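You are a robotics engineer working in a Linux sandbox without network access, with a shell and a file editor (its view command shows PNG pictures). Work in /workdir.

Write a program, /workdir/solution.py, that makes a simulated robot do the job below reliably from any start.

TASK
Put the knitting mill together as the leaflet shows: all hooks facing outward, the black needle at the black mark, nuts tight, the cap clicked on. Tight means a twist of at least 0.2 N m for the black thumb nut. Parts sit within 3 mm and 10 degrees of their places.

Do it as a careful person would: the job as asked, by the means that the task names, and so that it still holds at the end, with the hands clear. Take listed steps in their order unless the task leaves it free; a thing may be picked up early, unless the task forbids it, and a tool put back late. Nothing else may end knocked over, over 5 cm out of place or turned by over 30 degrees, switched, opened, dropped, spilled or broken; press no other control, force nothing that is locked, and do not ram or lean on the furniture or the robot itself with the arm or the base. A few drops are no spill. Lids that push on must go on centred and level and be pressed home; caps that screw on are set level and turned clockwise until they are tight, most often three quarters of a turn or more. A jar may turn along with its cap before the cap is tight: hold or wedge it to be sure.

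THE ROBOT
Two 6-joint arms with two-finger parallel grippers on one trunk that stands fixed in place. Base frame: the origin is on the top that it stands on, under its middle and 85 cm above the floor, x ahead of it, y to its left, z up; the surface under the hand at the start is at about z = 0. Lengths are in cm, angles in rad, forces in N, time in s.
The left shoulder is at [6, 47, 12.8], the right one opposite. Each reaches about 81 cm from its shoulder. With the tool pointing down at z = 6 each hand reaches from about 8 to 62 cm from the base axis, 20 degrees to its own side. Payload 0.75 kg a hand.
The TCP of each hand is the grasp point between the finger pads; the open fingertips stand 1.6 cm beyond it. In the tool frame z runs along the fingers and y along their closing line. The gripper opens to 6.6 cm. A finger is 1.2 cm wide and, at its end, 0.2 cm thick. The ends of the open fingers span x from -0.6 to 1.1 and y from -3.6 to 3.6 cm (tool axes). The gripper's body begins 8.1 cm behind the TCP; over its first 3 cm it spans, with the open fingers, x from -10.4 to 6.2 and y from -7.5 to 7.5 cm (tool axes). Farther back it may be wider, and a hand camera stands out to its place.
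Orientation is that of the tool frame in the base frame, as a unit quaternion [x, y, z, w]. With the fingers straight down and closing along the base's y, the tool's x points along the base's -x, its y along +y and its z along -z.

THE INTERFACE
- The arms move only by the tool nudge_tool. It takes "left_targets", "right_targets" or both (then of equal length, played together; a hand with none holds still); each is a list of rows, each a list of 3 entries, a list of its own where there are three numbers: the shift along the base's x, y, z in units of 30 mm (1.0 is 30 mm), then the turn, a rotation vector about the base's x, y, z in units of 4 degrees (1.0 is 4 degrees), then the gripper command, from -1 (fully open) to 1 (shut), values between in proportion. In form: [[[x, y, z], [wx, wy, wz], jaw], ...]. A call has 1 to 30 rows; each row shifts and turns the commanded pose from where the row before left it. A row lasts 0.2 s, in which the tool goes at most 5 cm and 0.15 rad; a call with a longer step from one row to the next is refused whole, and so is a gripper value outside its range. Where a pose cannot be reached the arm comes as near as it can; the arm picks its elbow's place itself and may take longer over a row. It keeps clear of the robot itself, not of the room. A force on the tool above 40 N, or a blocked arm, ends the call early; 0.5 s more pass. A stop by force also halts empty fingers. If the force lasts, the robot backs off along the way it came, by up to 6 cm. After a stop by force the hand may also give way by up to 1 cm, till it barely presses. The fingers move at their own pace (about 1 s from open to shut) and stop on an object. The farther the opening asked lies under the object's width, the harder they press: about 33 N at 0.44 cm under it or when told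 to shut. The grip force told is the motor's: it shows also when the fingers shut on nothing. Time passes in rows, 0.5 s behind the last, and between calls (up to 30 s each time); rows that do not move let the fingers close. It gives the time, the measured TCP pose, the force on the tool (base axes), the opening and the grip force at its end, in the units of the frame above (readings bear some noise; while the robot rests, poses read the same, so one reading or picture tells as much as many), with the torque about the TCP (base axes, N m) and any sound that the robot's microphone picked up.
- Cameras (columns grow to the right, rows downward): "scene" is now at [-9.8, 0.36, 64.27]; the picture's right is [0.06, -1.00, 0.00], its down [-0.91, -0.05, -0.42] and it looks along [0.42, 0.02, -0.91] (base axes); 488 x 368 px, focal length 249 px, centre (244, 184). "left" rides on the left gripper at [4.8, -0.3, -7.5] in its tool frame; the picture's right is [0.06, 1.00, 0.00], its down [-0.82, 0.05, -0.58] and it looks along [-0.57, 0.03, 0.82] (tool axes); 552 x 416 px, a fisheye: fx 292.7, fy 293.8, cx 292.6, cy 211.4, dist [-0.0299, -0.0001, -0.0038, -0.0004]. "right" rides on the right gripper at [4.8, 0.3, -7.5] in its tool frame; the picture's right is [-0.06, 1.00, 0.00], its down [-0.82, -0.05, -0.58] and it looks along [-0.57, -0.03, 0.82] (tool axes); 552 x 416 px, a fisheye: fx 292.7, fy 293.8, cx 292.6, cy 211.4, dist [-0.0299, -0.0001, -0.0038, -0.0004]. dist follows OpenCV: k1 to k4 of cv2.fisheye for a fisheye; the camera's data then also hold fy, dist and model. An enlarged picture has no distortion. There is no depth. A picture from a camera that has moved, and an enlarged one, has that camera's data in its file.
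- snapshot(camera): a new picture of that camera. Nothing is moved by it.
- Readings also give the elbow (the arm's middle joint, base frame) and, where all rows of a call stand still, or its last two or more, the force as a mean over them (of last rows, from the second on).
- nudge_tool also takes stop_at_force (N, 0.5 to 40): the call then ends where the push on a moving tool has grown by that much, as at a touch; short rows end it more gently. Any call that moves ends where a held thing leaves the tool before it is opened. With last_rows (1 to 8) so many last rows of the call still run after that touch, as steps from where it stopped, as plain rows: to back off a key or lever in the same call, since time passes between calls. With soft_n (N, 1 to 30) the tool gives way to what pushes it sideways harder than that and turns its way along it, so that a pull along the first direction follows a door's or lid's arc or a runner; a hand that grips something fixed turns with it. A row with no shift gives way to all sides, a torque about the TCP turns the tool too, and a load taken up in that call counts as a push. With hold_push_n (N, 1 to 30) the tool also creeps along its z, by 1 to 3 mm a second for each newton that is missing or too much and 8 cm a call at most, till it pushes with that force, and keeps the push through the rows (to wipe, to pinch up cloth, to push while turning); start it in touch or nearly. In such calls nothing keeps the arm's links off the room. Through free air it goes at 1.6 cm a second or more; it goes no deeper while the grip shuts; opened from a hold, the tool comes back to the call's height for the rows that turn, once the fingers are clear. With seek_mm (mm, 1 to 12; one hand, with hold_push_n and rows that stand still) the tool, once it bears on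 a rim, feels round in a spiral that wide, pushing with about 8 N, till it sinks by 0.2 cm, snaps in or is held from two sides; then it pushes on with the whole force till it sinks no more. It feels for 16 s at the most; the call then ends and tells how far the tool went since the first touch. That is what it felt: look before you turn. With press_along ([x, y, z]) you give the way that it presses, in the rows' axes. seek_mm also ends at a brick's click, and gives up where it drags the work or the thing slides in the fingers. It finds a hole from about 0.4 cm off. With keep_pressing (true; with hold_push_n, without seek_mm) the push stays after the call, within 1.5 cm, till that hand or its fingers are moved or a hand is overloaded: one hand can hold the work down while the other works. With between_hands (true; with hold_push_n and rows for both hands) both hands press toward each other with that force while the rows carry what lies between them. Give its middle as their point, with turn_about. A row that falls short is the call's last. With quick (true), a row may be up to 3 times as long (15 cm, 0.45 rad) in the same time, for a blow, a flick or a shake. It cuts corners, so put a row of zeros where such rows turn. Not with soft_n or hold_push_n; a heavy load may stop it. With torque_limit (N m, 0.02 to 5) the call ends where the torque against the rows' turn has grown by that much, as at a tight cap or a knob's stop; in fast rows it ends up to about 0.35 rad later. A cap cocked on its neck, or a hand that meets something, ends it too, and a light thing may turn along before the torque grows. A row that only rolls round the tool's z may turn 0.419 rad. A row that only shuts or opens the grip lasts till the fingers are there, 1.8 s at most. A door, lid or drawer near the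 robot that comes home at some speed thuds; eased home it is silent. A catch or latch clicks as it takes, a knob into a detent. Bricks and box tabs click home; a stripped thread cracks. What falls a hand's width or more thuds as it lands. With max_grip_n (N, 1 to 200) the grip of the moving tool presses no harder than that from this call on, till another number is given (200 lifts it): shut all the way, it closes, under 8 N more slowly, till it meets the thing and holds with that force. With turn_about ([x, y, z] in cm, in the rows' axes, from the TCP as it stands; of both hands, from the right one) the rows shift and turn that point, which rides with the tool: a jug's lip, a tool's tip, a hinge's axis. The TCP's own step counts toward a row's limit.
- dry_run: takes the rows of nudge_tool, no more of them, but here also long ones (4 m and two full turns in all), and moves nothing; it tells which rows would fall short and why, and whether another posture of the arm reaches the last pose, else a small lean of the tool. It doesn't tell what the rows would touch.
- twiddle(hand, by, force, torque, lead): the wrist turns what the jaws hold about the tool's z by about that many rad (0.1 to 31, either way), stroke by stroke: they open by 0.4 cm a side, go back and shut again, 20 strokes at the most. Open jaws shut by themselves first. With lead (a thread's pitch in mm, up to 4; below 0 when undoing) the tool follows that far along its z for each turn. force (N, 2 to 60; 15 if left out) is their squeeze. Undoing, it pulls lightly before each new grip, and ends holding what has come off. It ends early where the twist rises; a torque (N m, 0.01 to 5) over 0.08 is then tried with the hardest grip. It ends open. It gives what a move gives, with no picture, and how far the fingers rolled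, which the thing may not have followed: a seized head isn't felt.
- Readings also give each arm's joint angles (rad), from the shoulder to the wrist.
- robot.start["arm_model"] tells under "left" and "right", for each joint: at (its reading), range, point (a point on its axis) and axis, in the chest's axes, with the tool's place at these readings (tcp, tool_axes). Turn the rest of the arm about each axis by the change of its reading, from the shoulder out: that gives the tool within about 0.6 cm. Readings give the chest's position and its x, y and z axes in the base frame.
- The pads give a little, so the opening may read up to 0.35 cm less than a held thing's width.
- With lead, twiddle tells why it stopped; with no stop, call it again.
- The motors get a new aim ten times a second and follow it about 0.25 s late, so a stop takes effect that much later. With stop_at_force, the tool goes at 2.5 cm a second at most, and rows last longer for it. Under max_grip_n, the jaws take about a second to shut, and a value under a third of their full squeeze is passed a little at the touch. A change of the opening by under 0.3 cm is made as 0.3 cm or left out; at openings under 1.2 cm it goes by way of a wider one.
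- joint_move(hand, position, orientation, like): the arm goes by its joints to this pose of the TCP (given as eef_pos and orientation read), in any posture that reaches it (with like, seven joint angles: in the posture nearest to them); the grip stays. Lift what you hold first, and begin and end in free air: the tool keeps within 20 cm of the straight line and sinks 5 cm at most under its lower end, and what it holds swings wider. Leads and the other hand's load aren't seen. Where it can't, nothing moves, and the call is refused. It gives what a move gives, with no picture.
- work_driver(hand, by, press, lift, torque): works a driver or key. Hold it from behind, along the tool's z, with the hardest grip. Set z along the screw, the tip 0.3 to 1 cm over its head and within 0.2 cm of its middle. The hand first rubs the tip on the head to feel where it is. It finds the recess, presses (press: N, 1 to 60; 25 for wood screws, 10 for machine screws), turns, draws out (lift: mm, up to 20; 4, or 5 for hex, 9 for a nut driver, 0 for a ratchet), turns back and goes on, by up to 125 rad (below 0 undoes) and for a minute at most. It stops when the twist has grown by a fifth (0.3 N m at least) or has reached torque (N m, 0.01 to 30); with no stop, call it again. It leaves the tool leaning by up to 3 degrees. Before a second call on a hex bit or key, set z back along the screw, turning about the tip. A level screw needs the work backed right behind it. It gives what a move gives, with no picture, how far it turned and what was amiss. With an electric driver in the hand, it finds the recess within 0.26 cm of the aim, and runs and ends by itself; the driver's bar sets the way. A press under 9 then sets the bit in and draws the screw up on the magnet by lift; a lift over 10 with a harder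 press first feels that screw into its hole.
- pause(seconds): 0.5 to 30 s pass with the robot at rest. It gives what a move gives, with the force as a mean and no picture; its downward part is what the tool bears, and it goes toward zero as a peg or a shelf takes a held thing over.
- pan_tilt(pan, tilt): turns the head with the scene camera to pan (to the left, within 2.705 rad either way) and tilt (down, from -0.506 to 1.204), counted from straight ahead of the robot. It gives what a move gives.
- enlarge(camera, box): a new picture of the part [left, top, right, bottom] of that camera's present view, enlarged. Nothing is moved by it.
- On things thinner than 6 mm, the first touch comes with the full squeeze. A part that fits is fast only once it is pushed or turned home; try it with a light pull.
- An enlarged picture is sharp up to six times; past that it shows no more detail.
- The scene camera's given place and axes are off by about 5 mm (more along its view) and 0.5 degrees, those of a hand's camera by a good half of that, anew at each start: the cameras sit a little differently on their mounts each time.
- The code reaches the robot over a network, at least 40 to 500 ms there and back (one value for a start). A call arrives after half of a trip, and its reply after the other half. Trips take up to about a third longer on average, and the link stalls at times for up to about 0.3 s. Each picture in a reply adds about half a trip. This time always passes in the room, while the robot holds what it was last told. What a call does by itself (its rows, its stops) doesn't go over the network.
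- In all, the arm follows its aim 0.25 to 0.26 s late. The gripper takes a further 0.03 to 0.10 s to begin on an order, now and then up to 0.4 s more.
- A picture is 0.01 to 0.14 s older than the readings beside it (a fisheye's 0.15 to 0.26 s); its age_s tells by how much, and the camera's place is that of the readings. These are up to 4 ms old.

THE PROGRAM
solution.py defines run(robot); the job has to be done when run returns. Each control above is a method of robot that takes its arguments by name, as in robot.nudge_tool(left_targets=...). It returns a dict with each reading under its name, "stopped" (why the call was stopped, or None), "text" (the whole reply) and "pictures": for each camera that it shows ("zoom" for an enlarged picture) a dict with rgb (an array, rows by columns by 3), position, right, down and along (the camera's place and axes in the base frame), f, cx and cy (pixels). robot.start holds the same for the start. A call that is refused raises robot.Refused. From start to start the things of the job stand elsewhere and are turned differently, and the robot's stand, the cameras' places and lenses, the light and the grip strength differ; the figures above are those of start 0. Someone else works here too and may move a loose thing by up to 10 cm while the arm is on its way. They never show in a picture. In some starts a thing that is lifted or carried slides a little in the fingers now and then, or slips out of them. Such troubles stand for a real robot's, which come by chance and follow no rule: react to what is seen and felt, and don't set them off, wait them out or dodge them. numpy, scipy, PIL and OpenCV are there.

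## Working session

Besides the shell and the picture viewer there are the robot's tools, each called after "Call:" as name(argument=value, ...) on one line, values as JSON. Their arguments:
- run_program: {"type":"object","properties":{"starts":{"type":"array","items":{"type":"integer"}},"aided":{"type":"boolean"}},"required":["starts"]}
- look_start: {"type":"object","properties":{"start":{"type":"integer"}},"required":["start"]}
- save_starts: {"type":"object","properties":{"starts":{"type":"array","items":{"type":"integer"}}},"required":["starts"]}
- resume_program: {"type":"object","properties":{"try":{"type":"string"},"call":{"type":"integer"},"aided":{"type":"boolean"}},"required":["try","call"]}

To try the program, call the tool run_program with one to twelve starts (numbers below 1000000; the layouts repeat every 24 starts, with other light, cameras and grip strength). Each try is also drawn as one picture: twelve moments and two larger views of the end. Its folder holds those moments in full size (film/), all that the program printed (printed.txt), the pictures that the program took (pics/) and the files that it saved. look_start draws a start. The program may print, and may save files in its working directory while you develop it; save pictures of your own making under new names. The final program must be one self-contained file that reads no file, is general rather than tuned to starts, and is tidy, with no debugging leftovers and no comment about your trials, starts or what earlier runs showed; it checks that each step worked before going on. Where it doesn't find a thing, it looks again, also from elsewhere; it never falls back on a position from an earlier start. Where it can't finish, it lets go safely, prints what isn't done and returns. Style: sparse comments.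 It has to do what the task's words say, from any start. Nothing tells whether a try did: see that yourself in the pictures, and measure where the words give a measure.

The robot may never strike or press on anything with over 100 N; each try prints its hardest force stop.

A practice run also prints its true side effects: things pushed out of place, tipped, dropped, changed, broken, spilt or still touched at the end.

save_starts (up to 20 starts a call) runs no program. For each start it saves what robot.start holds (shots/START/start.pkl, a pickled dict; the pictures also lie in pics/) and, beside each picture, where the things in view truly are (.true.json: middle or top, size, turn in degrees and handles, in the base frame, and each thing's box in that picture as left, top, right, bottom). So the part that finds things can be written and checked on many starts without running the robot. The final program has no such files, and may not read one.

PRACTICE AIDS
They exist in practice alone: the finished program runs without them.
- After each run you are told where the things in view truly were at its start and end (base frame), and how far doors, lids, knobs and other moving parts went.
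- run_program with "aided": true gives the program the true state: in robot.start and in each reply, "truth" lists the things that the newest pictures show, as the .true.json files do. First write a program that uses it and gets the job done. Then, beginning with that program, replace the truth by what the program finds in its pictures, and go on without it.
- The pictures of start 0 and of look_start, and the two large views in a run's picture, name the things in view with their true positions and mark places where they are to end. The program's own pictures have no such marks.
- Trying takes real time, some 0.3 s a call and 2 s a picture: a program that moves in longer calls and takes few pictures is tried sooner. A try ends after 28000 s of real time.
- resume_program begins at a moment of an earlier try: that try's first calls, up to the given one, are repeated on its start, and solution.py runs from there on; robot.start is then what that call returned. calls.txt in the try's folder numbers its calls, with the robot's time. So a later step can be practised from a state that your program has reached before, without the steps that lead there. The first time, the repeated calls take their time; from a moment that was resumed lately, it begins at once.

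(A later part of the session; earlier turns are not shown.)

```bash
cd /workdir && cat src/d_arm.py
```

```text
# ---------------------------------------------------------------- the arms

FRICTION = np.array([3, 20, 7, 5, 6, 5]) * 1e-3  # rad by which a moving joint trails its command
USUAL_LOAD = np.array([0, 5, 3, 0, 0, 0])


class Arm:
    """One arm, moved in true poses.

    It learns two things as it works: how far the joints, the shoulder and the
    camera truly lie from their readings, and how far the joints trail their commands.
    """

    def __init__(self, robot, side):
        self.robot, self.side = robot, side
        start = robot.start
        model = start["arm_model"][side]
        chest = np.subtract(start[side + "_eef_pos"], model["tcp"])
        self.joints = [i for i, axis in enumerate(model["axis"]) if any(axis)]
        self.axes = unit(np.array(model["axis"])[self.joints])
        self.points = np.array(model["point"])[self.joints] + chest
        self.zero = np.array(model["at"])[self.joints]
        self.limits = np.array(model["range"])[self.joints] + [0.04, -0.04]
        self.limits[2, 0] = 0.42
        self.tip = pose(model["tcp"] + chest, Rotation.from_matrix(np.transpose(model["tool_axes"])).as_matrix())
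        self.sign = np.sign(self.points[0, 1])
        self.note(start)
        self.lens = inv(self.tip) @ View(start["pictures"][side]).T
        self.jaw = OPEN
        # joint offsets, give under load, shoulder's place, camera's shift and turn
        self.errors = np.zeros(21)
        self.error_prior = np.diag(np.r_[np.full(6, 3 * DEG), np.array([1, 1, 2, 8, 4, 1]) * 1e-3,
                                         0.8, 0.8, 0.25, np.full(3, 0.3), np.full(3, 0.4 * DEG)] ** -2.0)
        self.sightings = []
        # command's offset, sag under load, friction, friction under load, local rest
        self.lag = np.r_[np.zeros(12), FRICTION, np.zeros(12)]
        self.lag_cov = np.diag(np.r_[np.zeros(6), np.array([0, 1.5, 3, 6, 6, 0]) * 1e-3, FRICTION / 2,
                                     np.array([0, 1.5, 1.5, 0, 0, 0]) * 1e-3, np.full(6, 3e-3)] ** 2)
        self.anchor()

    def note(self, reply):
        """Takes the joint angles that agree best with all of the rounded readings."""
        self.reply, self.width = reply, reply[self.side + "_grip_width"]
        told = pose(reply[self.side + "_eef_pos"], Rotation.from_quat(reply[self.side + "_orientation"]).as_matrix())
        q = (np.array(reply[self.side + "_joint angles"])[self.joints] / DEG).round(1) * DEG
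        T, J, _ = self.chain(q)
        info = spread(0.015, 0.05)
        self.q = q + np.linalg.solve(J.T @ info @ J + np.eye(6) / (0.03 * DEG) ** 2, J.T @ info @ gap(T, told))
        self.read = self.chain(self.q)[0]

    def anchor(self):
        """Starts the record of the command anew, after a call that has moved it on its own."""
        self.command, self.aim = self.read, self.q
        self.lag[:6] = self.lag_cov[:6] = self.lag_cov[:, :6] = 0
        self.lag_cov[:6, :6] = np.linalg.inv(spread(0.6, 0.7))

    def chain(self, q):
        """The tool's pose, its Jacobian and a rough gravity torque at each joint."""
        T, axes, points = np.eye(4), [], []
        for axis, point, angle in zip(self.axes, self.points, q - self.zero):
            axes.append(T[:3, :3] @ axis)
            points.append(put(T, point))
            R = rot(axis * angle)
            T = T @ pose(point - R @ point, R)
        T, axes, points = T @ self.tip, np.array(axes), np.array(points)
        mass = np.array([0, 0, 0.7, 0.6, 0.3, 0.8])
        lever = np.array([mass[j:] @ (points[j:] - points[j]) for j in range(6)])
        load = (np.cross(lever, -0.1 * Z) * axes).sum(1)
        return T, np.r_[np.cross(axes, T[:3, 3] - points).T, axes.T], load

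    def solve(self, T, q):
        for _ in range(40):
            now, J, _ = self.chain(q)
            step = np.linalg.lstsq(J, gap(now, T), rcond=None)[0]
            q = q + step / max(1, abs(step).max() / 0.4)
            if abs(step).max() < 1e-4:
                return q
        return None

    def bent(self, q):
        return q + self.errors[:6] + self.errors[6:12] * (self.chain(q)[2] - USUAL_LOAD)

    def true(self, q=None):
        return moved(self.chain(self.bent(self.q if q is None else q))[0], self.errors[12:15])

    def mount(self):
        return moved(self.lens, self.errors[15:])

    def angles(self, T, near=None):
        """The readings at which the tool truly is at T, or None if that is out of reach."""
        if near is None:
            across = T[:2, 3] - self.points[0, :2]
            waist = heading(across) * self.axes[0, 2]
            near = np.array([waist, 0, 1.5, 0, 1.6, 0])
            turned = self.chain(near)[0]
            near[5] = heading(turned[:3, :3].T @ T[:3, 0]) * (self.chain(near)[1][3:, 5] @ turned[:3, 2])
        goal = self.solve(moved(T, -self.errors[12:15]), near)
        if goal is None:
            return None
        q = 2 * goal - self.bent(goal)
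        q = wrap(q + goal - self.bent(q))
        return q if (q > self.limits[:, 0]).all() and (q < self.limits[:, 1]).all() else None

    def reaches(self, *poses):
        return all(self.angles(T) is not None for T in poses)

    def aloft(self, T, z):
        """The pose at that height, leaning outward as far as the wrist needs it to."""
        T = at_height(T, z)
        axis = unit(np.cross(T[:3, 3] - self.points[0], Z))
        for lean in range(0, 50, 5):
            leaning = moved(T, np.r_[0, 0, 0, axis * lean * DEG])
            if self.reaches(leaning):
                return leaning
        return None

    def meets_robot(self, *targets):
        poses = [self.chain(q)[0] for q in self.path(targets, 3)]
        poses = [self.command] + [poses[i] for i in np.linspace(0, len(poses) - 1, 16).round().astype(int)[1:]]
        rows = [self.row(gap(a, b)) for a, b in zip(poses, poses[1:])]
        return "fall short" in self.robot.dry_run(**{self.side + "_targets": rows})["text"]

    def trail(self, q, way):
        _, J, load = self.chain(q)
        return np.c_[np.linalg.inv(J), np.diag(load), np.diag(way),
                     np.diag(way * (abs(load) - 5)), np.eye(6)]

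    def path(self, targets, speed):
        qs, T0 = [self.q], self.true()
        for T1 in targets:
            q0, q1 = qs[-1], self.angles(T1)
            if q1 is None:
                raise Trouble(f"the {self.side} hand cannot reach {T1[:3, 3].round(1)}")
            turn = abs(q1 - q0)
            count = int(max(norm(gap(T0, T1)[:3]) / speed, (turn[5] + turn[0]) / 0.1 if turn[5] > 0.3 else 0,
                            norm(gap(T0, T1)[3:]) / 0.1, turn[:5].max() / 0.13)) + 1
            for s in np.arange(1, count + 1) / count:
                blend = q0 + s * (q1 - q0)
                T = pose(T0[:3, 3] + s * (T1[:3, 3] - T0[:3, 3]), self.true(blend)[:3, :3])
                q = self.angles(T, blend)
                qs.append(blend if q is None else q)
            T0 = T1
        return qs

    def row(self, d=np.zeros(6)):
        return [(d[:3] / 3).tolist(), (d[3:] / (4 * DEG)).tolist(), float(np.clip(1 - 2 * self.jaw / OPEN, -1, 1))]

    def send(self, rows, **options):
        for i in range(0, len(rows), 30):
            self.note(self.robot.nudge_tool(**{self.side + "_targets": rows[i:i + 30]}, **options))
            if self.reply["stopped"] or "as far as" in self.reply["text"]:
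                self.anchor()
                return False
        return True

    def go(self, *targets, speed=3.0, free=True, still=1, **options):
        """Moves along straight lines; tells whether the call ran through."""
        qs = self.path(targets, speed)
        centre = self.trail(self.q, np.zeros(6)) @ self.lag
        band = self.trail(self.q, np.ones(6)) @ self.lag - centre
        way = np.clip((self.aim - self.q - centre) / np.maximum(band, 1e-3), -1, 1)
        rows, edge, driven = [], self.q, np.zeros(6, bool)
        for q in qs[1:]:
            going = abs(q - edge) > 5e-4
            way, edge, driven = np.where(going, np.sign(q - edge), way), np.where(going, q, edge), driven | going
            self.aim = q + self.trail(q, way) @ self.lag
            T = self.chain(self.aim)[0]
            d = gap(self.command, T)
            parts = int(max(norm(d[:3]) / 4.9, norm(d[3:]) / 0.148)) + 1
            rows += [self.row(d / parts)] * parts
            self.command = T
        before = self.q
        LAGLOG.append((self.side, self.q, qs, self.aim, way, driven, free))  #D
        if not self.send(rows + [self.row()] * still, **options):
            return False
        LAGLOG[-1] += (self.q,)  #D
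        if free:
            self.learn_lag(self.trail(self.q, way)[driven], (self.aim - self.q)[driven], norm(self.q[:5] - before[:5]))
        return True

    def learn_lag(self, H, seen, travel):
        self.lag_cov[24:, 24:] += np.eye(6) * (0.7e-3 ** 2 + 4e-3 ** 2 * min(travel, 1))
        gain = self.lag_cov @ H.T @ np.linalg.inv(H @ self.lag_cov @ H.T + np.eye(len(H)) * 1.2e-3 ** 2)
        self.lag = self.lag + gain @ (seen - H @ self.lag)
        self.lag_cov = self.lag_cov - gain @ H @ self.lag_cov

    def sink(self, T, start, within, points=((0, 0, 1.2),), tries=5):
        """Comes down to T from start above it, correcting until the tool's points are in line."""
        for height in [start] + [0.0] * tries:
            sunk = min(0.0, self.true()[2, 3] - 0.05 - T[2, 3] - height)
            self.go(raised(T, height + max(sunk, -0.2 - height)), speed=1.0, still=2)
            miss = put(self.true(), points) - put(T, points)
            say("    sink", height, (miss * 10).round(1).tolist(), rel(T, self.true())[3:])  #D
            if height == 0 and np.linalg.norm(miss[:, :2], axis=1).max() < within and abs(miss[:, 2].mean()) < 0.25:
                return True
        return False

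    def grip(self, width, force=None):
        self.jaw = width
        self.send([self.row()] * 2, **({} if force is None else {"max_grip_n": force}))
        return self.width

    def rest(self, seconds=0.5):
        self.note(self.robot.pause(seconds=seconds))

    def find_lens(self):
        self.rest(1)
        self.lens = inv(self.read) @ View(self.robot.snapshot(camera=self.side)["pictures"][self.side]).T

    def look(self, around=None, zoom=2.0):
        """A picture from the hand's camera, enlarged about a point if one is given."""
        if around is None:
            view = View(self.robot.snapshot(camera=self.side)["pictures"][self.side])
            self.read = view.T @ inv(self.lens)
        else:
            whole = View(self.robot.start["pictures"][self.side])
            whole.T = self.true() @ self.mount()
            view = View(self.robot.enlarge(camera=self.side, box=whole.box(around, zoom))["pictures"]["zoom"])
            self.read = moved(self.read, view.T[:3, 3] - (self.read @ self.lens)[:3, 3])
        self.q = self.solve(self.read, self.q)
        view.q, view.crop, view.fingers = self.q, inv(self.read @ self.lens) @ view.T, fingers(self.width)
        return self.place(view)

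    def lens_scale(self, P):
        return self.robot.start["pictures"][self.side]["f"] / norm(P - (self.true() @ self.lens)[:3, 3])

    def place(self, view):
        view.tool = self.true(view.q)
        view.T = view.tool @ self.mount() @ view.crop
        view.hands = [(view.fingers, view.tool)]
        return view

    def see_fingers(self, *views):
        """Learns from the fingers' outline where the camera sits on the hand."""
        view = views[0]
        for v in views:
            v.hands = []
        fit = Fit(views, view.fingers, view.tool, spread(0.4, 0.4), reaches=(24, 16, 9, 5, 3, 2))
        if fit.share > 0.35:
            turn = np.kron(np.eye(2), view.tool[:3, :3])
            cov = np.linalg.inv(turn.T @ fit.info @ turn + spread(5, 20)) + np.linalg.inv(spread(0.03, 0.2))
            self.sightings.append((None, view.crop @ inv(view.T) @ fit.T, np.linalg.inv(cov), np.eye(4)))
            self.refit()
        for v in views:
            self.place(v)
        return fit

    def calibrate(self, view, fit, mill):
        """Takes in where a picture showed the mill."""
        lever = np.eye(6)
        lever[:3, 3:] = np.cross(np.eye(3), fit.T[:3, 3] - view.T[:3, 3]).T
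        cov = np.linalg.inv(fit.info + spread(5, 20)) + lever @ np.linalg.inv(spread(0.02, 0.06)) @ lever.T
        self.sightings.append((view.q, view.crop @ inv(view.T) @ fit.T, np.linalg.inv(cov), mill))
        self.refit()
        self.place(view)

    def refit(self):
        for _ in range(3):
            H, pull = self.error_prior.copy(), -self.error_prior @ self.errors
            for q, seen, info, place in self.sightings:
                tool, J = np.eye(4), np.zeros((6, 15))
                if q is not None:
                    tool, joints = self.true(q), self.chain(self.bent(q))[1]
                eye = tool @ self.mount()
                there, R = eye @ seen, tool[:3, :3]
                if q is not None:
                    joints[:3] += np.cross(joints[3:].T, there[:3, 3] - tool[:3, 3]).T
                    J = np.c_[joints, joints * (self.chain(q)[2] - USUAL_LOAD), np.eye(6, 3)]
                J = np.c_[J, np.r_[R, 0 * R], np.r_[np.cross(R.T, there[:3, 3] - eye[:3, 3]).T, R]]
                miss = gap(there, place)
                info = info / (1 + miss @ info @ miss / 30)
                H, pull = H + J.T @ info @ J, pull + J.T @ info @ miss
            self.errors = self.errors + np.linalg.solve(H, pull)
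```

```bash
cd /workdir && cat src/e_find.py src/f_bench.py
```

```text
# ---------------------------------------------------------------- finding things

def blobs(mask, least):
    labels, count = ndimage.label(mask)
    found = [np.argwhere(labels[s] == i + 1)[:, ::-1] + (s[1].start, s[0].start)
             for i, s in enumerate(ndimage.find_objects(labels))]
    return sorted((b for b in found if len(b) >= least), key=len, reverse=True)


def circle(P):
    fit = np.linalg.lstsq(np.c_[2 * P[:, :2], np.ones(len(P))], (P[:, :2] ** 2).sum(1), rcond=None)[0]
    return fit[:2], float(np.sqrt(abs(fit[2] + fit[:2] @ fit[:2])))


def spot_drum(view, yaw):
    """The mill's pose from the slots in a view, turned by less than 15 degrees from yaw."""
    light = cv2.GaussianBlur(view.rgb.min(2), (0, 0), 0.7)
    top = SLOTS[0][2, 3]
    best = []
    for level in np.percentile(light, 98.5) * np.array([0.85, 0.75, 0.65]):
        white = (light > level) & (likeness("white", view.rgb) > 0.2)
        for ring in blobs(white, 400)[:5]:
            mask = np.zeros_like(white)
            mask[ring[:, 1], ring[:, 0]] = True
            spots = []
            for b in blobs(ndimage.binary_fill_holes(mask) & ~mask, 6):
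                size = np.ptp(view.on_plane(b, top), axis=0).max()
                if 0.3 < size < 1.4 and light[b[:, 1], b[:, 0]].mean() < 0.8 * level:
                    spots.append(b.mean(0))
            while len(spots) > max(5, len(best)):
                P = view.on_plane(np.array(spots), top)
                middle, radius = circle(P)
                off = abs(np.linalg.norm(P[:, :2] - middle, axis=1) - radius)
                if off.max() < 0.25 and 4 < radius < 5.7:
                    best = spots
                    break
                spots.pop(off.argmax())
    if not best:
        return None
    P = view.on_plane(np.array(best), top)
    middle = circle(P)[0]
    angles = np.arctan2(*(P[:, :2] - middle).T[::-1]) - yaw
    twist = np.angle(np.exp(12j * angles).sum()) / 12
    slots = np.array([SLOTS[k % 12][:3, 3] for k in np.round((angles - twist) / (30 * DEG)).astype(int)])
    guess = pose([*middle, 0], rot(Z * (yaw + twist)))
    prior = np.linalg.cholesky(spread(2, 5)).T * 0.3
    d = least_squares(lambda d: np.r_[(view.project(put(moved(guess, d), slots)) - best).ravel(), prior @ d],
                      np.zeros(6), loss="soft_l1", f_scale=0.3).x
    return moved(guess, d)


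class Patch:
    """A square of a view, thinned out, on which poses of a part are tried."""

    def __init__(self, view, part, middle, others):
        half = 1.25 * part.radius * view.scale(middle)
        steps = np.linspace(-half, half, 64)
        uv = (view.project(middle) + np.stack(np.meshgrid(steps, steps), -1)).reshape(-1, 2)
        self.view, self.part, self.uv = view, part, uv[view.shows(uv, 0)]
        self.eye, self.rays = view.T[:3, 3], view.rays(self.uv)
        self.behind, known = cast(view.hands + list(others), self.eye, self.rays)
        x, y = self.uv.round().astype(int).T
        self.open = {colour: known != colour for colour in part.colours}
        self.seen = {colour: view.mask(colour)[y, x] * self.open[colour] for colour in part.colours}

    def drawn(self, T):
        depth, colours = cast([(self.part.shape, T)], self.eye, self.rays)
        return {c: (colours == c) & (depth < self.behind) & self.open[c] for c in self.seen}

    def overlap(self, T):
        drawn = self.drawn(T)
        shared = sum(self.seen[c] @ drawn[c] for c in drawn)
        return shared / (sum(self.seen[c].sum() + drawn[c].sum() for c in drawn) - shared + 1)

    def cover(self, T):
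        drawn = self.drawn(T)
        return sum(self.seen[c] @ drawn[c] for c in drawn) / (sum(d.sum() for d in drawn.values()) + 1)

    def centred(self, T, uv):
        drawn = self.drawn(T)[self.part.colours[0]]
        if not drawn.any():
            return T
        z = put(T, self.part.middle)[2]
        return moved(T, self.view.on_plane(uv, z) - self.view.on_plane(self.uv[drawn].mean(0), z))


def candidates(view, part, others):
    """Rough poses, the likeliest first, from blobs of the part's colour and size within the work area."""
    found = []
    for blob in blobs(ndimage.binary_closing(view.mask(part.colours[0]) > 0.5, iterations=2), 5)[:40]:
        blob = blob[::len(blob) // 600 + 1]
        blob = blob[cast(view.hands + others, view.T[:3, 3], view.rays(blob))[1] != part.colours[0]]
        if len(blob) < 4:
            continue
        P = view.on_plane(blob, BOARD + 1)
        (x, y), radius = cv2.minEnclosingCircle(P[:, :2].astype(np.float32))
        if not (0.3 < radius / part.radius < 1.7 and -8 < x < 55 and abs(y) < 55):
            continue
        patch, uv, tried = Patch(view, part, np.array([x, y, BOARD + 1]), others), blob.mean(0), []
        for rest in part.rests:
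            for yaw in np.arange(0, max(part.period if rest[2, 2] > 0.9 else 360, 1), 12):
                T = spin(yaw * DEG) @ rest
                T = moved(T, view.on_plane(uv, put(T, part.middle)[2]) - put(T, part.middle))
                T = patch.centred(patch.centred(T, uv), uv)
                tried.append((patch.overlap(T), T))
        tried.sort(key=lambda t: -t[0])
        found.append((tried[0][0], [T for _, T in tried[:3]]))
    return [poses for score, poses in sorted(found, key=lambda f: -f[0]) if score > 0.2]


def best_fit(views, part, starts, prior, others, guess=None):
    """The fit, from any of the starts, that agrees best with the edges and colours; it gets a score."""
    middle = put(starts[0], part.middle)
    patch = Patch(views[0], part, middle, others)
    reach = np.clip(0.25 * views[0].scale(middle), 4, 12)
    fits = [Fit(views, part.shape, T if guess is None else guess, prior, others,
                (1.5 * reach, reach, 0.5 * reach + 1, 2.5, 2), T) for T in starts]
    for fit in fits:
        fit.score = 0.6 * patch.overlap(fit.T) + 0.4 * min(1, fit.share / 0.75)
    return max(fits, key=lambda fit: fit.score)


GRID = np.arange(-55, 55, 0.25)


def from_above(view, z):
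    """Points of a level plane and their colours."""
    ground = np.stack(np.meshgrid(GRID, GRID, [z], indexing="ij"), -1)[:, :, 0]
    return ground, view.sample(view.project(ground))


def spot_board(view, mill):
    """The grey board that the mill stands on."""
    ground, rgb = from_above(view, BOARD)
    ground = ground[::2, ::2]
    grey = (rgb[..., 0] < 1.15 * rgb[..., 2])[::2, ::2] & (likeness("teal", rgb[::2, ::2]) < 0.5)
    eye = view.T[:3, 3]
    hidden = np.isfinite(cast([(MILL, mill)], eye, unit(ground.reshape(-1, 3) - eye))[0]).reshape(grey.shape)
    labels = ndimage.label(ndimage.binary_opening(grey & ~ndimage.binary_dilation(hidden), iterations=2))[0]
    near = labels[ndimage.binary_dilation(hidden, iterations=5)]
    P = put(inv(mill), ground[np.isin(labels, near[near > 0]) | (hidden & (near.max() == 0))])
    low, high = np.percentile(P, (0.2, 99.8), axis=0) + [[-0.6], [0.6]]
    return [Solid(box((low[0], high[0]), (low[1], high[1]), (0, BOARD)), "board", step=0.3, traced=False)]


def spot_holders(view, board, mill):
    """Rough poses of the wooden racks on the board, and of the wooden block with its dark hole."""
    ground, rgb = from_above(view, BOARD + 2)
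    wood, light = likeness("wood", rgb), rgb.max(2)
    local = put(inv(mill), ground)
    free = (board[0].inset(local) > 1) & (MILL[1].inset(local) < -1)
    best, turn = np.zeros(wood.shape), np.zeros(wood.shape)
    u, v = np.meshgrid(*[np.arange(-42, 43) * 0.25] * 2, indexing="ij")
    for angle in np.arange(-90, 90, 3) * DEG:
        across, along = u * np.cos(angle) + v * np.sin(angle), v * np.cos(angle) - u * np.sin(angle)
        kernels = ((abs(across - at) < half) & (abs(along) < 10.4) for at, half in ((0, 1.2), (-2.6, 0.6), (2.6, 0.6)))
        bar, left, right = (cv2.filter2D(wood, -1, k / k.sum()) for k in kernels)
        score = (bar - np.maximum(left, right)) * free
        turn[score > best] = angle
        best = np.maximum(best, score)
    racks = []
    while best.max() > 0.3 and len(racks) < 3:
        at = np.unravel_index(best.argmax(), best.shape)
        racks.append(pose(ground[at] - 2 * Z, rot(Z * turn[at])))
        free &= (abs(put(inv(racks[-1]), ground))[..., :2] > [4, 13]).any(-1)
        best *= free
    rim = np.pad(np.zeros((7, 7)), 1, constant_values=1 / 32)
    score = free * cv2.filter2D(wood, -1, rim) * (1 - cv2.blur(light, (3, 3)) / cv2.filter2D(light + 0.01, -1, rim))
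    return racks, pose(ground.reshape(-1, 3)[score.argmax()] - 2 * Z, mill[:3, :3]) if score.max() > 0.2 else None


def read_rack(view, guess):
    """A rack's exact pose with the needles that stand in it."""

    def shanks(T):
        points = box((-0.2, 0.2), (-0.1, 0.1), (2.2, 2.6, 3))
        rgb = np.array([view.sample(view.project(put(T, points + Y * at))[None]).mean((0, 1))
                        for y in RACK_HOLES for at in (y, y - 1.8 * np.sign(y))])
        red, _, blue = (rgb[::2] / np.median(rgb[1::2], axis=0)).T
        return np.maximum(blue - red, 1 - red), blue

    rack = max((guess @ pose([0, y, 0]) for y in np.arange(-1.8, 1.8, 0.1)), key=lambda T: shanks(T)[0].sum())
    shape = RACK + [Solid(box((-0.4, 0.4), (y - 0.3, y + 0.3), (2, 5)), "blue", step=0.08) for y in RACK_HOLES]
    fit = Fit([view], shape, rack, spread([0.5, 0.5, 0.03], [0.1, 0.1, 2]), reaches=(7, 4, 2.5, 2))
    away = spin(np.pi * (fit.T[0, 0] > 0))
    return fit, [(BLUE if blue > 0.75 else BLACK, fit.T @ pose([0, y, 0]) @ away)
                 for y, contrast, blue in zip(RACK_HOLES, *shanks(fit.T)) if contrast > 0.3]


# ---------------------------------------------------------------- the bench

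class Piece:
    def __init__(self, part, T, holder=None):
        self.part, self.T, self.holder = part, T, holder
        self.seat = None

    @property
    def middle(self):
        return put(self.T, self.part.middle)


class Bench:
    """The robot with what it knows of the things before it."""

    def __init__(self, robot):
        self.robot = robot
        self.arms = Arm(robot, "left"), Arm(robot, "right")
        self.mill, self.head_error, self.wide, self.board = None, np.eye(4), None, None
        self.holders, self.pieces, self.parked = [], [], set()

    def things(self, but=None, mill=True):
        return ([(MILL, self.mill)] * mill + self.holders
                + [(piece.part.shape, piece.T) for piece in self.pieces if piece is not but])

    def obstacles(self, but=None):
        return np.concatenate([put(T, s.edges[:, 0]) for shape, T in self.things(but) + [(self.board, self.mill)]
                               for s in shape])

    def ground(self, P):
        local = put(inv(self.mill), P)
        return np.where(MILL[1].inset(local) > 0, DECK, BOARD * (self.board[0].inset(local) > 0))

    def scene(self, around=None, zoom=3.0):
        if around is None:
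            view = self.wide = View(self.robot.snapshot(camera="scene")["pictures"]["scene"])
        else:
            view = View(self.robot.enlarge(camera="scene", box=self.wide.box(around, zoom))["pictures"]["zoom"])
        view.T = self.head_error @ view.T
        keep(view, "scene")  #D
        return view

    def park(self, *arms):
        for arm in arms:
            if arm not in self.parked:
                up = arm.aloft(arm.true(), max(arm.true()[2, 3], 19))
                arm.go(*[up] * (up is not None), hand_pose([26, 32 * arm.sign, 26]))
                self.parked.add(arm)

    def route(self, arm, start, end, load=None, but=None):
        """Poses that lead over everything between two poses, with load as points in the tool's frame."""
        P = self.obstacles(but)
        run = end[:2, 3] - start[:2, 3]
        share = np.clip((P[:, :2] - start[:2, 3]) @ run / (run @ run + 1e-6), 0, 1)
        aside = np.linalg.norm(P[:, :2] - start[:2, 3] - share[:, None] * run, axis=1)
        body = np.concatenate([s.corners for s in fingers(OPEN) + PALM] + [load] * (load is not None))
        top = P[aside < 15, 2].max(initial=BOARD) + 1.5
        ways = [arm.aloft(T, max(T[2, 3], top - (body @ T[2, :3]).min())) for T in (start, end)]
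        if any(T is None for T in ways):
            raise Trouble(f"the {arm.side} hand cannot rise high enough")
        return ways + [end]

    def travel(self, arm, end, load=None, but=None):
        self.park(*(other for other in self.arms if other is not arm))
        self.parked.discard(arm)
        if not arm.go(*self.route(arm, arm.true(), end, load, but), still=3):
            raise Trouble(f"the {arm.side} arm was stopped on its way: {arm.reply['stopped']}")

    def find_mill(self):
        for arm in self.arms:
            T = raised(arm.true(), 5 if arm.true()[2, 3] < 33 else 0)
            arm.go(T, hand_pose([28, 32 * arm.sign, min(T[2, 3], 34)]))
            self.park(arm)
        for pan, down in ((0, 1.15), (0, 0.95), (0.6, 1.1), (-0.6, 1.1)):
            self.robot.pan_tilt(pan=pan, tilt=down)
            wide = self.scene()
            for blob in blobs(ndimage.binary_closing(wide.mask("pink") > 0.5, iterations=2), 300)[:3]:
                (x, y), sides, angle = cv2.minAreaRect(wide.on_plane(blob, DECK)[:, :2].astype(np.float32))
                if not (14 < min(sides) < 22 and 20 < max(sides) < 30):
                    continue
                view = self.scene([x, y, 4], 3.2)
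                guess = spot_drum(view, angle * DEG + (np.pi / 2 if sides[0] > sides[1] else 0))
                if guess is None:
                    continue
                guess = min((guess, guess @ spin(np.pi)), key=lambda T: view.sample(view.project(put(T, MARK))[None]).mean())
                fit = Fit([view], MILL, guess, spread(1.5, 0.7), reaches=(6, 4, 2.5, 2))
                if fit.share > 0.3:
                    self.mill = pose([*fit.T[:2, 3], 0], rot(Z * heading(fit.T[:3, 0])))
                    self.head_error = self.mill @ inv(fit.T)
                    wide.T = self.head_error @ wide.T
                    return
        raise Trouble("the mill's base is not to be seen")

    def survey(self):
        """Notes the board, its holders and every part that the head's camera shows."""
        self.board = spot_board(self.wide, self.mill)
        racks, block = spot_holders(self.wide, self.board, self.mill)
        self.holders += [(BLOCK, block)] * (block is not None)
        for guess in racks:
            fit, needles = read_rack(self.scene(put(guess, 3 * Z), 4), guess)
            if fit.share > 0.2:
                self.holders.append((RACK, fit.T))
                self.pieces += [Piece(part, T, RACK) for part, T in needles]
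        for part in (YELLOW, TEAL, CRANK, RED, ORANGE, GREEN, THUMB_NUT):
            self.spot(self.wide, self.scene, part, sum(seat.part is part for seat in SEATS))
        for p in self.pieces: say(p.part.name, rel(self.mill @ pose([-24, 0, 0]), p.T))  #D

    def spot(self, view, enlarge, part, wanted):
        """Adds the pieces of a kind that a view shows, each checked in an enlargement."""
        found = 0
        for rough in candidates(view, part, self.things())[:wanted + 3]:
            middle = put(rough[0], part.middle)
            close = enlarge(middle, np.clip(110 / part.radius / view.scale(middle), 1.3, 6))
            for starts in candidates(close, part, self.things())[:2]:
                fit = best_fit([close], part, starts, self.resting(part, starts[0]), self.things())
                say("  spot", part.name, "%.2f" % fit.score, put(fit.T, part.middle))  #D
                if fit.score > 0.62 and found < wanted:
                    self.pieces.append(Piece(part, self.set_down([close], part, fit.T, self.things()).T))
                    found += 1
            if found == wanted:
                break
        return found

    def resting(self, part, T, shift=1.0):
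        return spread([shift, shift, 0.5], [3, 3, 10 if part.period or T[2, 2] < 0.9 else 0.1], pivot=T[:3, :3] @ part.middle)

    def set_down(self, views, part, T, others):
        """Fits a part again as one that lies flat, if it lies wholly on one level."""
        P = put(T, part.corners)
        levels = self.ground(P[P[:, 2] < P[:, 2].min() + 0.45 + 0.1 * part.radius])
        rest = max(part.rests, key=lambda rest: rest[2, :3] @ T[2, :3])
        free = best_fit(views, part, [T], self.resting(part, T, 0.3), others)
        if abs(levels - np.median(levels)).mean() > 0.1 or rest[2, :3] @ T[2, :3] < np.cos(8 * DEG):
            return free
        flat = spin(heading(T[:3, 0]) - heading(rest[:3, 0])) @ raised(rest, np.median(levels) - BOARD)
        middle = views[0].on_plane(views[0].project(put(T, part.middle)), put(flat, part.middle)[2])
        flat = moved(flat, middle - put(flat, part.middle))
        prior = spread([0.5, 0.5, 0.05], [0.7, 0.7, 5 if part.period else 0.1], pivot=flat[:3, :3] @ part.middle)
        fit = best_fit(views, part, [flat], prior, others)
        return fit if fit.score > free.score - 0.07 else free

    def see_mill(self, arm, *views, rough=False):
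        """Sharpens the arm's calibration on the mill in its views; gives the mill's pose as they show it."""
        guess = spot_drum(views[0], heading(self.mill[:3, 0])) if rough else self.mill
        if guess is None:
            return None
        others = self.things(mill=False)
        fit = Fit(views, MILL, guess, spread(1, 3) if rough else spread(0.4, 1.5), others,
                  (4, 2.5, 2) if rough else (9, 6, 4, 2.5, 2))
        say("   mill %.2f n %d" % (fit.share, fit.count), rel(self.mill, fit.T))  #D
        if fit.count < 80 or fit.share < 0.25:
            return None
        before = views[0].T
        arm.calibrate(views[0], fit, self.mill)
        for view in views:
            arm.place(view)
        return Fit(views, MILL, self.mill, spread(0.08, 0.15), others, (2.5, 2), views[0].T @ inv(before) @ fit.T).T

    def calibrate(self, arm):
        s, good = arm.sign, 0
        arm.find_lens()
        self.parked.discard(arm)
        stands = [((0, 7, 21), -90, 0), ((-2, 4, 18), 0, 0), ((3, 4, 17), -160, 0), ((0, 6, 15), -90, -10),
                  ((-4, 2, 14), 40, 10), ((-10, 22, 16), -60, 20), ((-12, 12, 16), -40, 15)]
        for (x, y, z), yaw, lean in stands:
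            arm.go(hand_pose(self.mill[:3, 3] + [x, s * y, z], s * yaw, lean), still=3)
            view = arm.look()
            if good < 2:
                arm.see_fingers(view)
            good += self.see_mill(arm, view, rough=good < 3) is not None
        self.park(arm)
        if good < 4:
            raise Trouble(f"the {arm.side} camera does not show the mill well enough")
```

```bash
cd /workdir && cat src/g_plan.py src/h_work.py exp/log.py exp/e16.py tools/dev.py tmp/det.py; cat mk.sh; ls runs tmp tools exp
```

```text
# ---------------------------------------------------------------- planning

HOVER = 3.5


class Plan:
    """Which arm takes a piece by which grasp, where it lies and where it goes."""

    def __init__(self, cost, arm, grasp, start, end):
        self.cost, self.arm, self.grasp, self.start, self.end = cost, arm, grasp, start, end


def room(tool, opening, points):
    """The least gap between the hand and the points."""
    solids = fingers(round(opening, 1)) + PALM
    lowest = min(put(tool, s.corners)[:, 2].min() for s in solids)
    local = put(inv(tool), points[points[:, 2] > lowest])
    gaps = [2.0]
    for solid in solids:
        near = local[((local > solid.corners.min(0) - 1) & (local < solid.corners.max(0) + 1)).all(1)]
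        gaps += [-solid.depth(near).max()] if len(near) else []
    return min(gaps)


def stance_cost(bench, arm, tool, opening, rise, points):
    """What speaks against the hand being at a pose and rising from it; infinite if it cannot."""
    if tool[2, 2] > -0.3:
        return np.inf
    tips = put(tool, np.concatenate([s.corners for s in fingers(round(opening, 1))]))
    palm = put(tool, np.concatenate([s.corners for s in PALM]))
    sunk = (bench.ground(tips) - tips[:, 2]).max()
    if sunk > 0.35 or (palm[:, 2] - bench.ground(palm)).min() < 1.2:
        return np.inf
    gap_left = room(tool, opening, points)
    q = arm.angles(tool) if gap_left > -0.15 else None
    high = None if q is None else arm.angles(raised(tool, rise))
    if high is None or abs(q[4]) < 0.3:
        return np.inf
    margin = min((np.minimum(a - arm.limits[:, 0], arm.limits[:, 1] - a)).min() for a in (q, high))
    return (12 * max(0, 0.55 - gap_left) ** 2 + 8 * max(0, sunk) + 3 * max(0, 0.15 - margin) + 0.15 * abs(q[5])
            + 0.4 * abs(q[3]) + 0.04 * max(0, norm(tool[:2, 3] - arm.points[0, :2]) - 42))


def plans(bench, piece, start, ends, entry):
    """All ways to carry a piece from a pose to one of the ends, the best first."""
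    part, points, found = piece.part, bench.obstacles(piece), []
    own = np.concatenate([s.edges[:, 0] for s in part.shape])
    near = [points[np.linalg.norm(points - put(T, part.middle), axis=1) < 24] for T in (start, ends[0][0])]
    for grasp in part.grasps:
        if abs((start @ grasp.T)[2, 1]) > 0.35 or room(grasp.T, grasp.width + 0.3, own) < -0.05:
            continue
        for arm in bench.arms:
            picks = [(stance_cost(bench, arm, start @ turn @ grasp.T, grasp.opening, HOVER, near[0]), start @ turn)
                     for turn in part.turns]
            for cost, T in sorted((p for p in picks if p[0] < np.inf), key=lambda p: p[0])[:3]:
                if T is min(picks, key=lambda p: p[0])[1]:
                    places = [(extra + stance_cost(bench, arm, end @ turn @ grasp.T, grasp.width + 0.7, entry + 2, near[1]),
                               end @ turn) for end, extra in ends for turn in part.turns]
                    more, end = min(places, key=lambda p: p[0])
                if more < np.inf:
                    found.append(Plan(grasp.cost + cost + more, arm, grasp, T, end))
    return sorted(found, key=lambda plan: plan.cost)


# ---------------------------------------------------------------- the work

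class Lost(Trouble):
    pass


class Fitter(Bench):

    def close_look(self, arm, part, T):
        middle = put(T, part.middle)
        zoom = 165 / part.radius / arm.lens_scale(middle)
        return keep(arm.look(middle if zoom > 1.3 else None, min(max(zoom, 3 * (part in (BLUE, BLACK))), 4)), part.name, arm)

    def inspect(self, arm, piece, T):
        """Where the hand's camera shows a piece that should lie at T."""
        part, others = piece.part, self.things(piece)
        view = self.close_look(arm, part, T)
        if piece.holder is RACK:
            prior = spread([0.12, 0.12, 0.05], [0.7, 0.7, 2], pivot=6 * Z)
            fit = best_fit([view], part, [T, T @ spin(np.pi)], prior, others)
        else:
            fit = self.set_down([view], part, best_fit([view], part, [T], self.resting(part, T, 0.5), others).T, others)
        say("  inspect %.2f %.2f" % (fit.score, fit.share), wrel(T, fit.T))  #D
        return fit

    def take(self, piece, plan):
        """Grips and lifts the piece; gives its pose in the hand."""
        arm, grasp = plan.arm, plan.grasp
        arm.jaw = grasp.opening
        self.travel(arm, raised(plan.start @ grasp.T, HOVER))
        fit = self.inspect(arm, piece, plan.start)
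        if fit.score < 0.45:
            raise Lost(f"the {piece.part.name} is not where it was")
        piece.T = fit.T
        tool = piece.T @ grasp.T
        arm.sink(raised(tool, 0.6), 0.9, 0.12, tries=3)
        arm.go(tool, speed=0.5, free=False, still=2)
        say("  at grasp", wrel(tool, arm.true()))  #D
        width = arm.grip(0, 200)
        say("  width", width, wrel(tool, arm.true()))  #D
        if not grasp.width - 0.4 < width < grasp.width + 0.3:
            raise Lost(f"the {piece.part.name} was missed")
        centre = pose(grasp.centre)
        nominal = inv(grasp.T) @ centre
        held = moved(nominal, gap(nominal, inv(arm.true()) @ piece.T @ centre) * [1, 0, 1, 0, 1, 0]) @ inv(centre)
        arm.go(raised(tool, 2.6), speed=0.6, free=False)
        piece.holder = arm
        return held

    def aim(self, arm, piece, grasp, held, end):
        """Looks at the mill and at what the hand holds; gives both poses anew."""
        part = piece.part
        wide = keep(arm.look(), "wide", arm)
        close = self.close_look(arm, part, arm.true() @ held)
        piece.T = arm.true() @ held
        mill = self.see_mill(arm, wide, close)
        T = arm.true() @ held
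        prior = spread([0.12, 0.05, 0.12], [2, 3, 2], arm.true(), T[:3, :3] @ grasp.centre)
        fit = best_fit([close], part, [T], prior, self.things(piece))
        say("  in hand %.2f %.2f" % (fit.score, fit.share), rel(T, fit.T), "width", arm.width)  #D
        piece.T = fit.T
        return inv(arm.true()) @ fit.T, end if mill is None else mill @ inv(self.mill) @ end

    def lower(self, arm, held, end, heights):
        """Goes down by stages until something bears the piece; gives its height over the end."""
        for height in heights:
            arm.go(raised(end, height) @ inv(held), speed=0.5, free=False, still=2)
            above = (arm.true() @ held)[2, 3] - end[2, 3]
            say("   lower %.2f" % height, wrel(end, arm.true() @ held), arm.reply[arm.side + "_wrist_force"], sounds(arm))  #D
            if above - height > 0.45:
                break
        return above

    def insert(self, piece, plan, held, seat):
        arm, entry = plan.arm, seat.entry
        self.travel(arm, raised(plan.end, entry + 1.6) @ inv(held), put(held, piece.part.corners), piece)
        for start, height in ((0.5, 0.6), (0.1, 0.25)):
            held, end = self.aim(arm, piece, plan.grasp, held, plan.end)
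            arm.sink(raised(end, entry + height) @ inv(held), start, 0.06, put(held, seat.points))
        heights = [entry - 0.2, *np.arange(entry - 0.6, seat.release, -1.2), seat.release, seat.release - 0.3]
        return held, end, self.lower(arm, held, end, heights)

    def let_go(self, arm, grasp):
        tool = arm.true()
        arm.grip(min(OPEN, grasp.width + 0.75))
        arm.go(raised(tool, HOVER), speed=1.0, free=False, still=2)

    def check(self, arm, piece, end, entry):
        view = self.close_look(arm, piece.part, end)
        starts = [raised(end, z) for z in np.arange(0, entry + 0.3, 0.5)]
        fit = best_fit([view], piece.part, starts, spread([0.08, 0.08, 1], [2, 2, 3]), self.things(piece))
        say("  check %.2f %.2f" % (fit.score, fit.share), wrel(end, fit.T))  #D
        piece.T = fit.T
        return fit


import pickle, time
np.set_printoptions(precision=2, suppress=True, linewidth=200)
SAVED=[];LAGLOG=[];LOG=[]
def say(*a):
    LOG.append(' '.join(str(x) for x in a))
def keep(v,tag,a=None,**k):
    if a is not None: k.update(side=a.side,width=a.width)
    d=dict(v.__dict__);d['rgb']=(v.rgb*255).round().astype(np.uint8);d['hands']=[];d.pop('fingers',0);d['tag']=tag;d.update(k);SAVED.append(d);say('   [%d %s]'%(len(SAVED)-1,tag));return v
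def dump(extra=None):
    pickle.dump((SAVED,extra),open('views.pkl','wb'));pickle.dump(LAGLOG,open('lag.pkl','wb'));open('log.txt','w').write('\n'.join(LOG)+'\n')
MM=np.r_[[10]*3,[57.3]*3]
def rel(A,Bt):
    D=inv(A)@Bt;return (np.r_[D[:3,3],rotvec(D[:3,:3])]*MM).round(1)
def wrel(A,Bt): return (gap(A,Bt)*MM).round(1)
def sounds(a): return [l for l in a.reply['text'].split('\n') if 'ound' in l or 'lick' in l or 'stop' in l]
def brief(r): return ' / '.join(l for l in r['text'].split('\n') if not any(l.startswith(k) for k in ('left_','right_','chest','head pan','left joints','right joints')))
def guarded(body):
    def run(robot):
        B=Fitter(robot)
        try: body(B,robot)
        except Exception:
            import traceback;say(traceback.format_exc());print(traceback.format_exc()[-600:])
        finally: dump(dict(mill=B.mill))
    return run
def body(B,robot):
    B.find_mill();B.survey()
    for a in B.arms: B.calibrate(a)
    for seat in SEATS[:4]:
        end=B.mill@seat.T
        piece=min((p for p in B.pieces if p.part is seat.part and p.seat is None),key=lambda p:norm(p.middle-end[:3,3]))
        t0=time.time();P=plans(B,piece,piece.T,[(end,0)],seat.entry);plan=P[0];arm=plan.arm
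        say('==',seat.part.name,len(P),'%.1fs'%(time.time()-t0),arm.side,'cost %.2f'%plan.cost,'t',arm.reply['t'],'yaws',[round(heading(-(T@plan.grasp.T)[:3,0])/DEG) for T in (plan.start,plan.end)])
        held=B.take(piece,plan)
        held,end,above=B.insert(piece,plan,held,seat)
        keep(arm.look(),'down',arm)
        if seat.part is THUMB_NUT:
            for i in range(3):
                r=robot.twiddle(hand=arm.side,by=12,force=15,torque=.3,lead=1.0);arm.note(r);arm.anchor();say(brief(r),wrel(end,arm.true()@held),r[arm.side+'_torque'],arm.width)
                arm.jaw=arm.width
                keep(B.close_look(arm,piece.part,end),'tw',arm)
                if 'rose' in r['text'] or 'twist' in r['text']: break
        B.let_go(arm,plan.grasp);piece.seat=seat;piece.holder=None
        B.check(arm,piece,end,seat.entry)
    B.park(*B.arms);B.scene();B.scene(B.mill[:3,3]+4*Z,4)
run=guarded(body)
import pickle,sys,glob,json
from scipy.optimize import least_squares
for f in sorted(glob.glob('/workdir/src/*.py')): exec(open(f).read())
np.set_printoptions(precision=3, suppress=True, linewidth=200)
def oldviews(path):
    L=pickle.load(open(path,'rb'));out=[];last=None
    for n,k,r in L:
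        if 'left_eef_pos' in r: last=r
        if n in('snapshot','enlarge'):
            c=View(list(r['pictures'].values())[0]);c.name=k['camera'];c.r=last;c.zoom=n=='enlarge';c.hands=[];out.append(c)
    return L,out
def overlay(view,things,scale=3,box=None,fit=None):
    im=cv2.resize((view.rgb*255).clip(0,255).astype(np.uint8),None,fx=scale,fy=scale,interpolation=cv2.INTER_CUBIC)
    for i,(s,T) in enumerate(things):
        _,uv,*_=contour(view,s,T,view.hands+things[:i]+things[i+1:])
        for u in (uv+.5)*scale-.5: cv2.circle(im,tuple(np.round(u*16).astype(int)),10,(0,0,255),-1,cv2.LINE_AA,4)
    if box is not None: im=im[int(box[1]*scale):int(box[3]*scale),int(box[0]*scale):int(box[2]*scale)]
    return im
def sheet(ims,cols,out='/workdir/tmp/m.png'):
    h=max(i.shape[0] for i in ims);w=max(i.shape[1] for i in ims)
    M=np.zeros((h*((len(ims)+cols-1)//cols),w*cols,3),np.uint8)
    for k,i in enumerate(ims): M[k//cols*h:k//cols*h+i.shape[0],k%cols*w:k%cols*w+i.shape[1]]=i
    cv2.imwrite(out,M[...,::-1])
def ortho(view,z,xr,yr,res=40):
    xx,yy=np.meshgrid(np.arange(xr[1],xr[0],-1/res),np.arange(yr[1],yr[0],-1/res),indexing='ij')
    im=(view.sample(view.project(np.stack([xx,yy,0*xx+z],-1)))*255).astype(np.uint8)
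    for x in range(int(np.ceil(xr[0])),int(xr[1])+1):
        for y in range(int(np.ceil(yr[0])),int(yr[1])+1):
            cv2.circle(im,(int((yr[1]-y)*res),int((xr[1]-x)*res)),1,(0,0,255),-1)
    return im
def allsolids(shape): return [x for s in shape for x in [s]+list(s.holes)]
def refine(build,par,obs,fixed=(),rounds=3,reach=3,sig=0.3,quiet=False):
    """obs: list of dict(views,T,prior,others); build(par)->shape"""
    names=[k for k in par if k not in fixed];par=dict(par);par0=dict(par)
    for it in range(rounds):
        shape=build(par);S=allsolids(shape);C=np.concatenate([s.corners for s in S])
        dC=np.array([(np.concatenate([s.corners for s in allsolids(build({**par,k:par[k]+1e-3}))])-C)/1e-3 for k in names])
        PP=[];DD=[];o0=0
        for s in S:
            n=len(s.corners)
            for P,run in s.edges[:,:2]:
                v=s.corners-P;t=v@unit(run);on=np.linalg.norm(v-t[:,None]*unit(run),axis=1)<1e-4
                i=np.where(on&(t<0),t,-1e9).argmax();j=np.where(on&(t>0),t,1e9).argmin();w=-t[i]/(t[j]-t[i])
                PP.append(P);DD.append((1-w)*dC[:,o0+i]+w*dC[:,o0+j])
            o0+=n
        from scipy.spatial import cKDTree
        tree=cKDTree(PP);DD=np.array(DD);n=len(names)+1
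        H=np.diag([sig**-2]*(n-1)+[1.]);g=np.r_[[(par0[k]-par[k])/sig**2 for k in names],0];e2=0;ws=0
        for o in obs:
            o.setdefault('T0',o['T'])
            f=Fit(o['views'],shape,o['T0'],o['prior'],o.get('others',()),reaches=(reach+2,reach,reach),start=o['T']);o['T']=f.T;o['fit']=f
            if not hasattr(f,'found'): continue
            J=[];M=[];W=[]
            for view,local,target,normal,w,con in f.found:
                P=put(f.T,local);uv=view.project(P)
                G=1e3*np.stack([((view.project(P+1e-3*e)-uv)*normal).sum(1) for e in np.eye(3)],1)
                D=DD[tree.query(local)[1]]@f.T[:3,:3].T
                J.append(np.c_[np.einsum('nkj,nj->nk',D,G),con,G,np.cross(P-f.T[:3,3],G)]);m=((target-uv)*normal).sum(1)
                M.append(m);W.append(w/(1+(m/(reach/2.5))**2)**2)
            J=np.concatenate(J);M=np.concatenate(M);W=np.concatenate(W)
            A=J.T@(J*W[:,None]);b=J.T@(M*W);A[n:,n:]+=o['prior'];b[n:]+=o['prior']@gap(f.T,o['T0'])
            K=A[:n,n:]@np.linalg.inv(A[n:,n:]);H+=A[:n,:n]-K@A[n:,:n];g+=b[:n]-K@b[n:];e2+=W@M**2;ws+=W.sum()
        d=np.linalg.solve(H,g)
        for k,x in zip(names,d): par[k]+=x
        if not quiet: print('round',it,'rms %.3f'%np.sqrt(e2/ws),'bias px %.2f'%d[-1],'step %.3f'%abs(d[:-1]).max())
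    sd=np.sqrt(np.diag(np.linalg.inv(H)))
    print(', '.join('%s=%.3f(%.0f)'%(k,par[k],1000*s) for k,s in zip(names,sd)))
    return par
def load(run):
    if 'start' in run: run=run.split('/')[0]+'/.'
    S,extra=pickle.load(open(glob.glob(f'/workdir/runs/{run}'+('' if 'start' in run else '*')+'/views.pkl')[0],'rb'));out=[]
    for d in S:
        v=View.__new__(View);v.__dict__.update(d);v.rgb=d['rgb'].astype(np.float32)/255;out.append(v)
        if 'tool' in d and 'width' in d: v.hands=[(fingers(round(v.width,2)),v.tool)]
    return out,extra
def raw(v,scale=1,text=None):
    im=cv2.resize((v.rgb*255).astype(np.uint8),None,fx=scale,fy=scale,interpolation=cv2.INTER_CUBIC)
    if text is not None: cv2.putText(im,str(text),(4,16),0,.55,(255,0,0),2)
    return im
class Par(dict): __getattr__=dict.__getitem__
def wire(view,things,scale=1,box=None,hidden=False,col=(0,0,255)):
    im=cv2.resize((view.rgb*255).clip(0,255).astype(np.uint8),None,fx=scale,fy=scale,interpolation=cv2.INTER_CUBIC)
    eye=view.T[:3,3]
    for shape,T in things:
        for s in shape:
            e=put(inv(T),eye);fr=(s.edges[:,2:]*(e-s.edges[:,0])[:,None]).sum(-1)>0
            sharp=(s.edges[:,2]*s.edges[:,3]).sum(1)<.8
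            P=put(T,np.concatenate([s.edges[(fr[:,0]!=fr[:,1])|(sharp&fr.any(1))][:,0],s.rims[:,0]]))
            d,_=cast(things,eye,unit(P-eye));ok=(d>np.linalg.norm(P-eye,axis=1)-.1)|hidden
            uv=view.project(P[ok]);uv=uv[view.shows(uv,0)]
            for u in (uv+.5)*scale-.5: cv2.circle(im,tuple(np.round(u*16).astype(int)),12,col,-1,cv2.LINE_AA,4)
    if box is not None: im=im[int(box[1]*scale):int(box[3]*scale),int(box[0]*scale):int(box[2]*scale)]
    return im
def triang(pairs):
    A=np.zeros((3,3));b=np.zeros(3)
    for v,uv in pairs:
        d=v.rays(np.array(uv,float));M=np.eye(3)-np.outer(d,d);A+=M;b+=M@v.T[:3,3]
    P=np.linalg.solve(A,b)
    return P,[round(norm(v.project(P)-uv),1) for v,uv in pairs]
def crop(v,P,half,size=360,text=None,things=None):
    u=v.project(np.array(P,float));r=half*v.f[0]/norm(v.T[:3,3]-P);s=size/(2*r)
    im=wire(v,things or [],s)
    M=np.array([[1,0,-(u[0]+.5-r)*s],[0,1,-(u[1]+.5-r)*s]]);im=cv2.warpAffine(im,M.round(),(size,size))
    if text is not None: cv2.putText(im,str(text),(4,16),0,.55,(255,0,0),2)
    return im
def uncrop(v,P,half,size,xy):
    u=v.project(np.array(P,float));r=half*v.f[0]/norm(v.T[:3,3]-P);s=size/(2*r)
    o=np.round(-(u+.5-r)*s);return (np.array(xy)-o+.5)/s-.5
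def sens(build,par,names):
    from scipy.spatial import cKDTree
    shape=build(par);S=allsolids(shape);C=np.concatenate([s.corners for s in S])
    dC=np.array([(np.concatenate([s.corners for s in allsolids(build({**par,k:par[k]+1e-3}))])-C)/1e-3 for k in names])
    PP=[];DD=[];o0=0
    for s in S:
        for P,run in s.edges[:,:2]:
            v=s.corners-P;t=v@unit(run);on=np.linalg.norm(v-t[:,None]*unit(run),axis=1)<1e-4
            i=np.where(on&(t<0),t,-1e9).argmax();j=np.where(on&(t>0),t,1e9).argmin();w=-t[i]/(t[j]-t[i])
            PP.append(P);DD.append((1-w)*dC[:,o0+i]+w*dC[:,o0+j])
        o0+=len(s.corners)
    return shape,cKDTree(PP),np.array(DD)
def refine_fixed(build,par,views,sig={},rounds=(12,8,5,3,2),others=lambda v:[]):
    """build(par,view)->shape in the views' frame"""
    names=[k for k in par if sig.get(k,.3)>0];par=dict(par);par0=dict(par);sg=np.array([sig.get(k,.3) for k in names])
    for reach in rounds:
        J=[];M=[];W=[]
        for v in views:
            shape,tree,DD=sens(lambda p:build(Par(p),v),par,names)
            P,uv,normal,own,beyond=contour(v,shape,np.eye(4),others(v))
            if not len(uv): continue
            m,w,con=find_edges(v,uv,normal,own,beyond,reach)
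            G=1e3*np.stack([((v.project(P+1e-3*e)-uv)*normal).sum(1) for e in np.eye(3)],1)
            J.append(np.c_[np.einsum('nkj,nj->nk',DD[tree.query(P)[1]],G),con*(v.dist is None),con*(v.dist is not None)]);M.append(m);W.append(w)
        J,M,W=map(np.concatenate,(J,M,W));d=np.zeros(J.shape[1])
        for sc in (reach,reach/2,reach/3):
            w=W/(1+((M-J@d)/sc)**2)**2
            H=J.T@(J*w[:,None])+np.diag(np.r_[sg**-2,4,4]);d=np.linalg.solve(H,J.T@(M*w)+np.r_[[par0[k]-par[k] for k in names]/sg**2,0,0])
        for k,x in zip(names,d): par[k]+=x
        print('reach',reach,'share %.2f'%(w.sum()/len(w)),'rms %.2f'%np.sqrt(w@(M-J@d)**2/w.sum()),'bloom',d[-2:])
    print(', '.join('%s=%.3f(%.0f)'%(k,par[k],1000*s) for k,s in zip(names,np.sqrt(np.diag(np.linalg.inv(H))))))
    return par
exec(open('tools/dev.py').read())
ims=[]
for s in (1,2,4,6,8,9,10,12):
    V,e=load(f'015_start{s}');W={v.tag:v for v in V};mill=e['mill'];off=inv(mill@pose([-24,0,0]));w=W['wide']
    board=spot_board(w,mill);racks,blk=spot_holders(w,board,mill)
    print('start',s,'block',None if blk is None else put(off,blk[:3,3])[:2],end=' ')
    for T in racks:
        v=W['scene lrack' if T[1,3]>0 else 'scene rrack'];f,N=read_rack(v,T)
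        print('| %.2f'%f.share,put(off,f.T[:3,3])[:2].round(2),'%.1f'%(heading((off@f.T)[:3,0])/DEG),''.join(p.name[2] for p,_ in N),end=' ')
        if s in(2,6,8): ims.append(wire(v,[(RACK,f.T)]+[(p.shape,T@spin(np.pi)) for p,T in N],1.5,(0,120,488,240)))
    print()
sheet(ims,2)
#!/bin/bash
cd /workdir; cat src/*.py exp/log.py "$1" > solution.py; python3 -c "import ast;ast.parse(open('solution.py').read())"
exp:
base.py
e10.py
e11.py
e12.py
e14.py
e15.py
e16.py
kin0.py
log.py

runs:
002_start1
003_start0
004_start0
005_start0
006_start0
007_start0
008_start0
009_start0
010_start0
011_start0
012_start0
012_start5
013_start0
014_start0
015_start1
015_start10
015_start12
015_start2
015_start4
015_start6
015_start8
015_start9
016_start0

tmp:
a.py
det.py
fitparts.py
m.png
m2.png
mill.pkl
mock
slots.pkl
v.py
v35.png
v36.png
v37.png
v38.png
v68.png
v70.png

tools:
common.py
dev.py
g1.py
g2.py
g3.py
g4.py
kin.py
lag.py
lagfit.py
mock.py
mont.py
```

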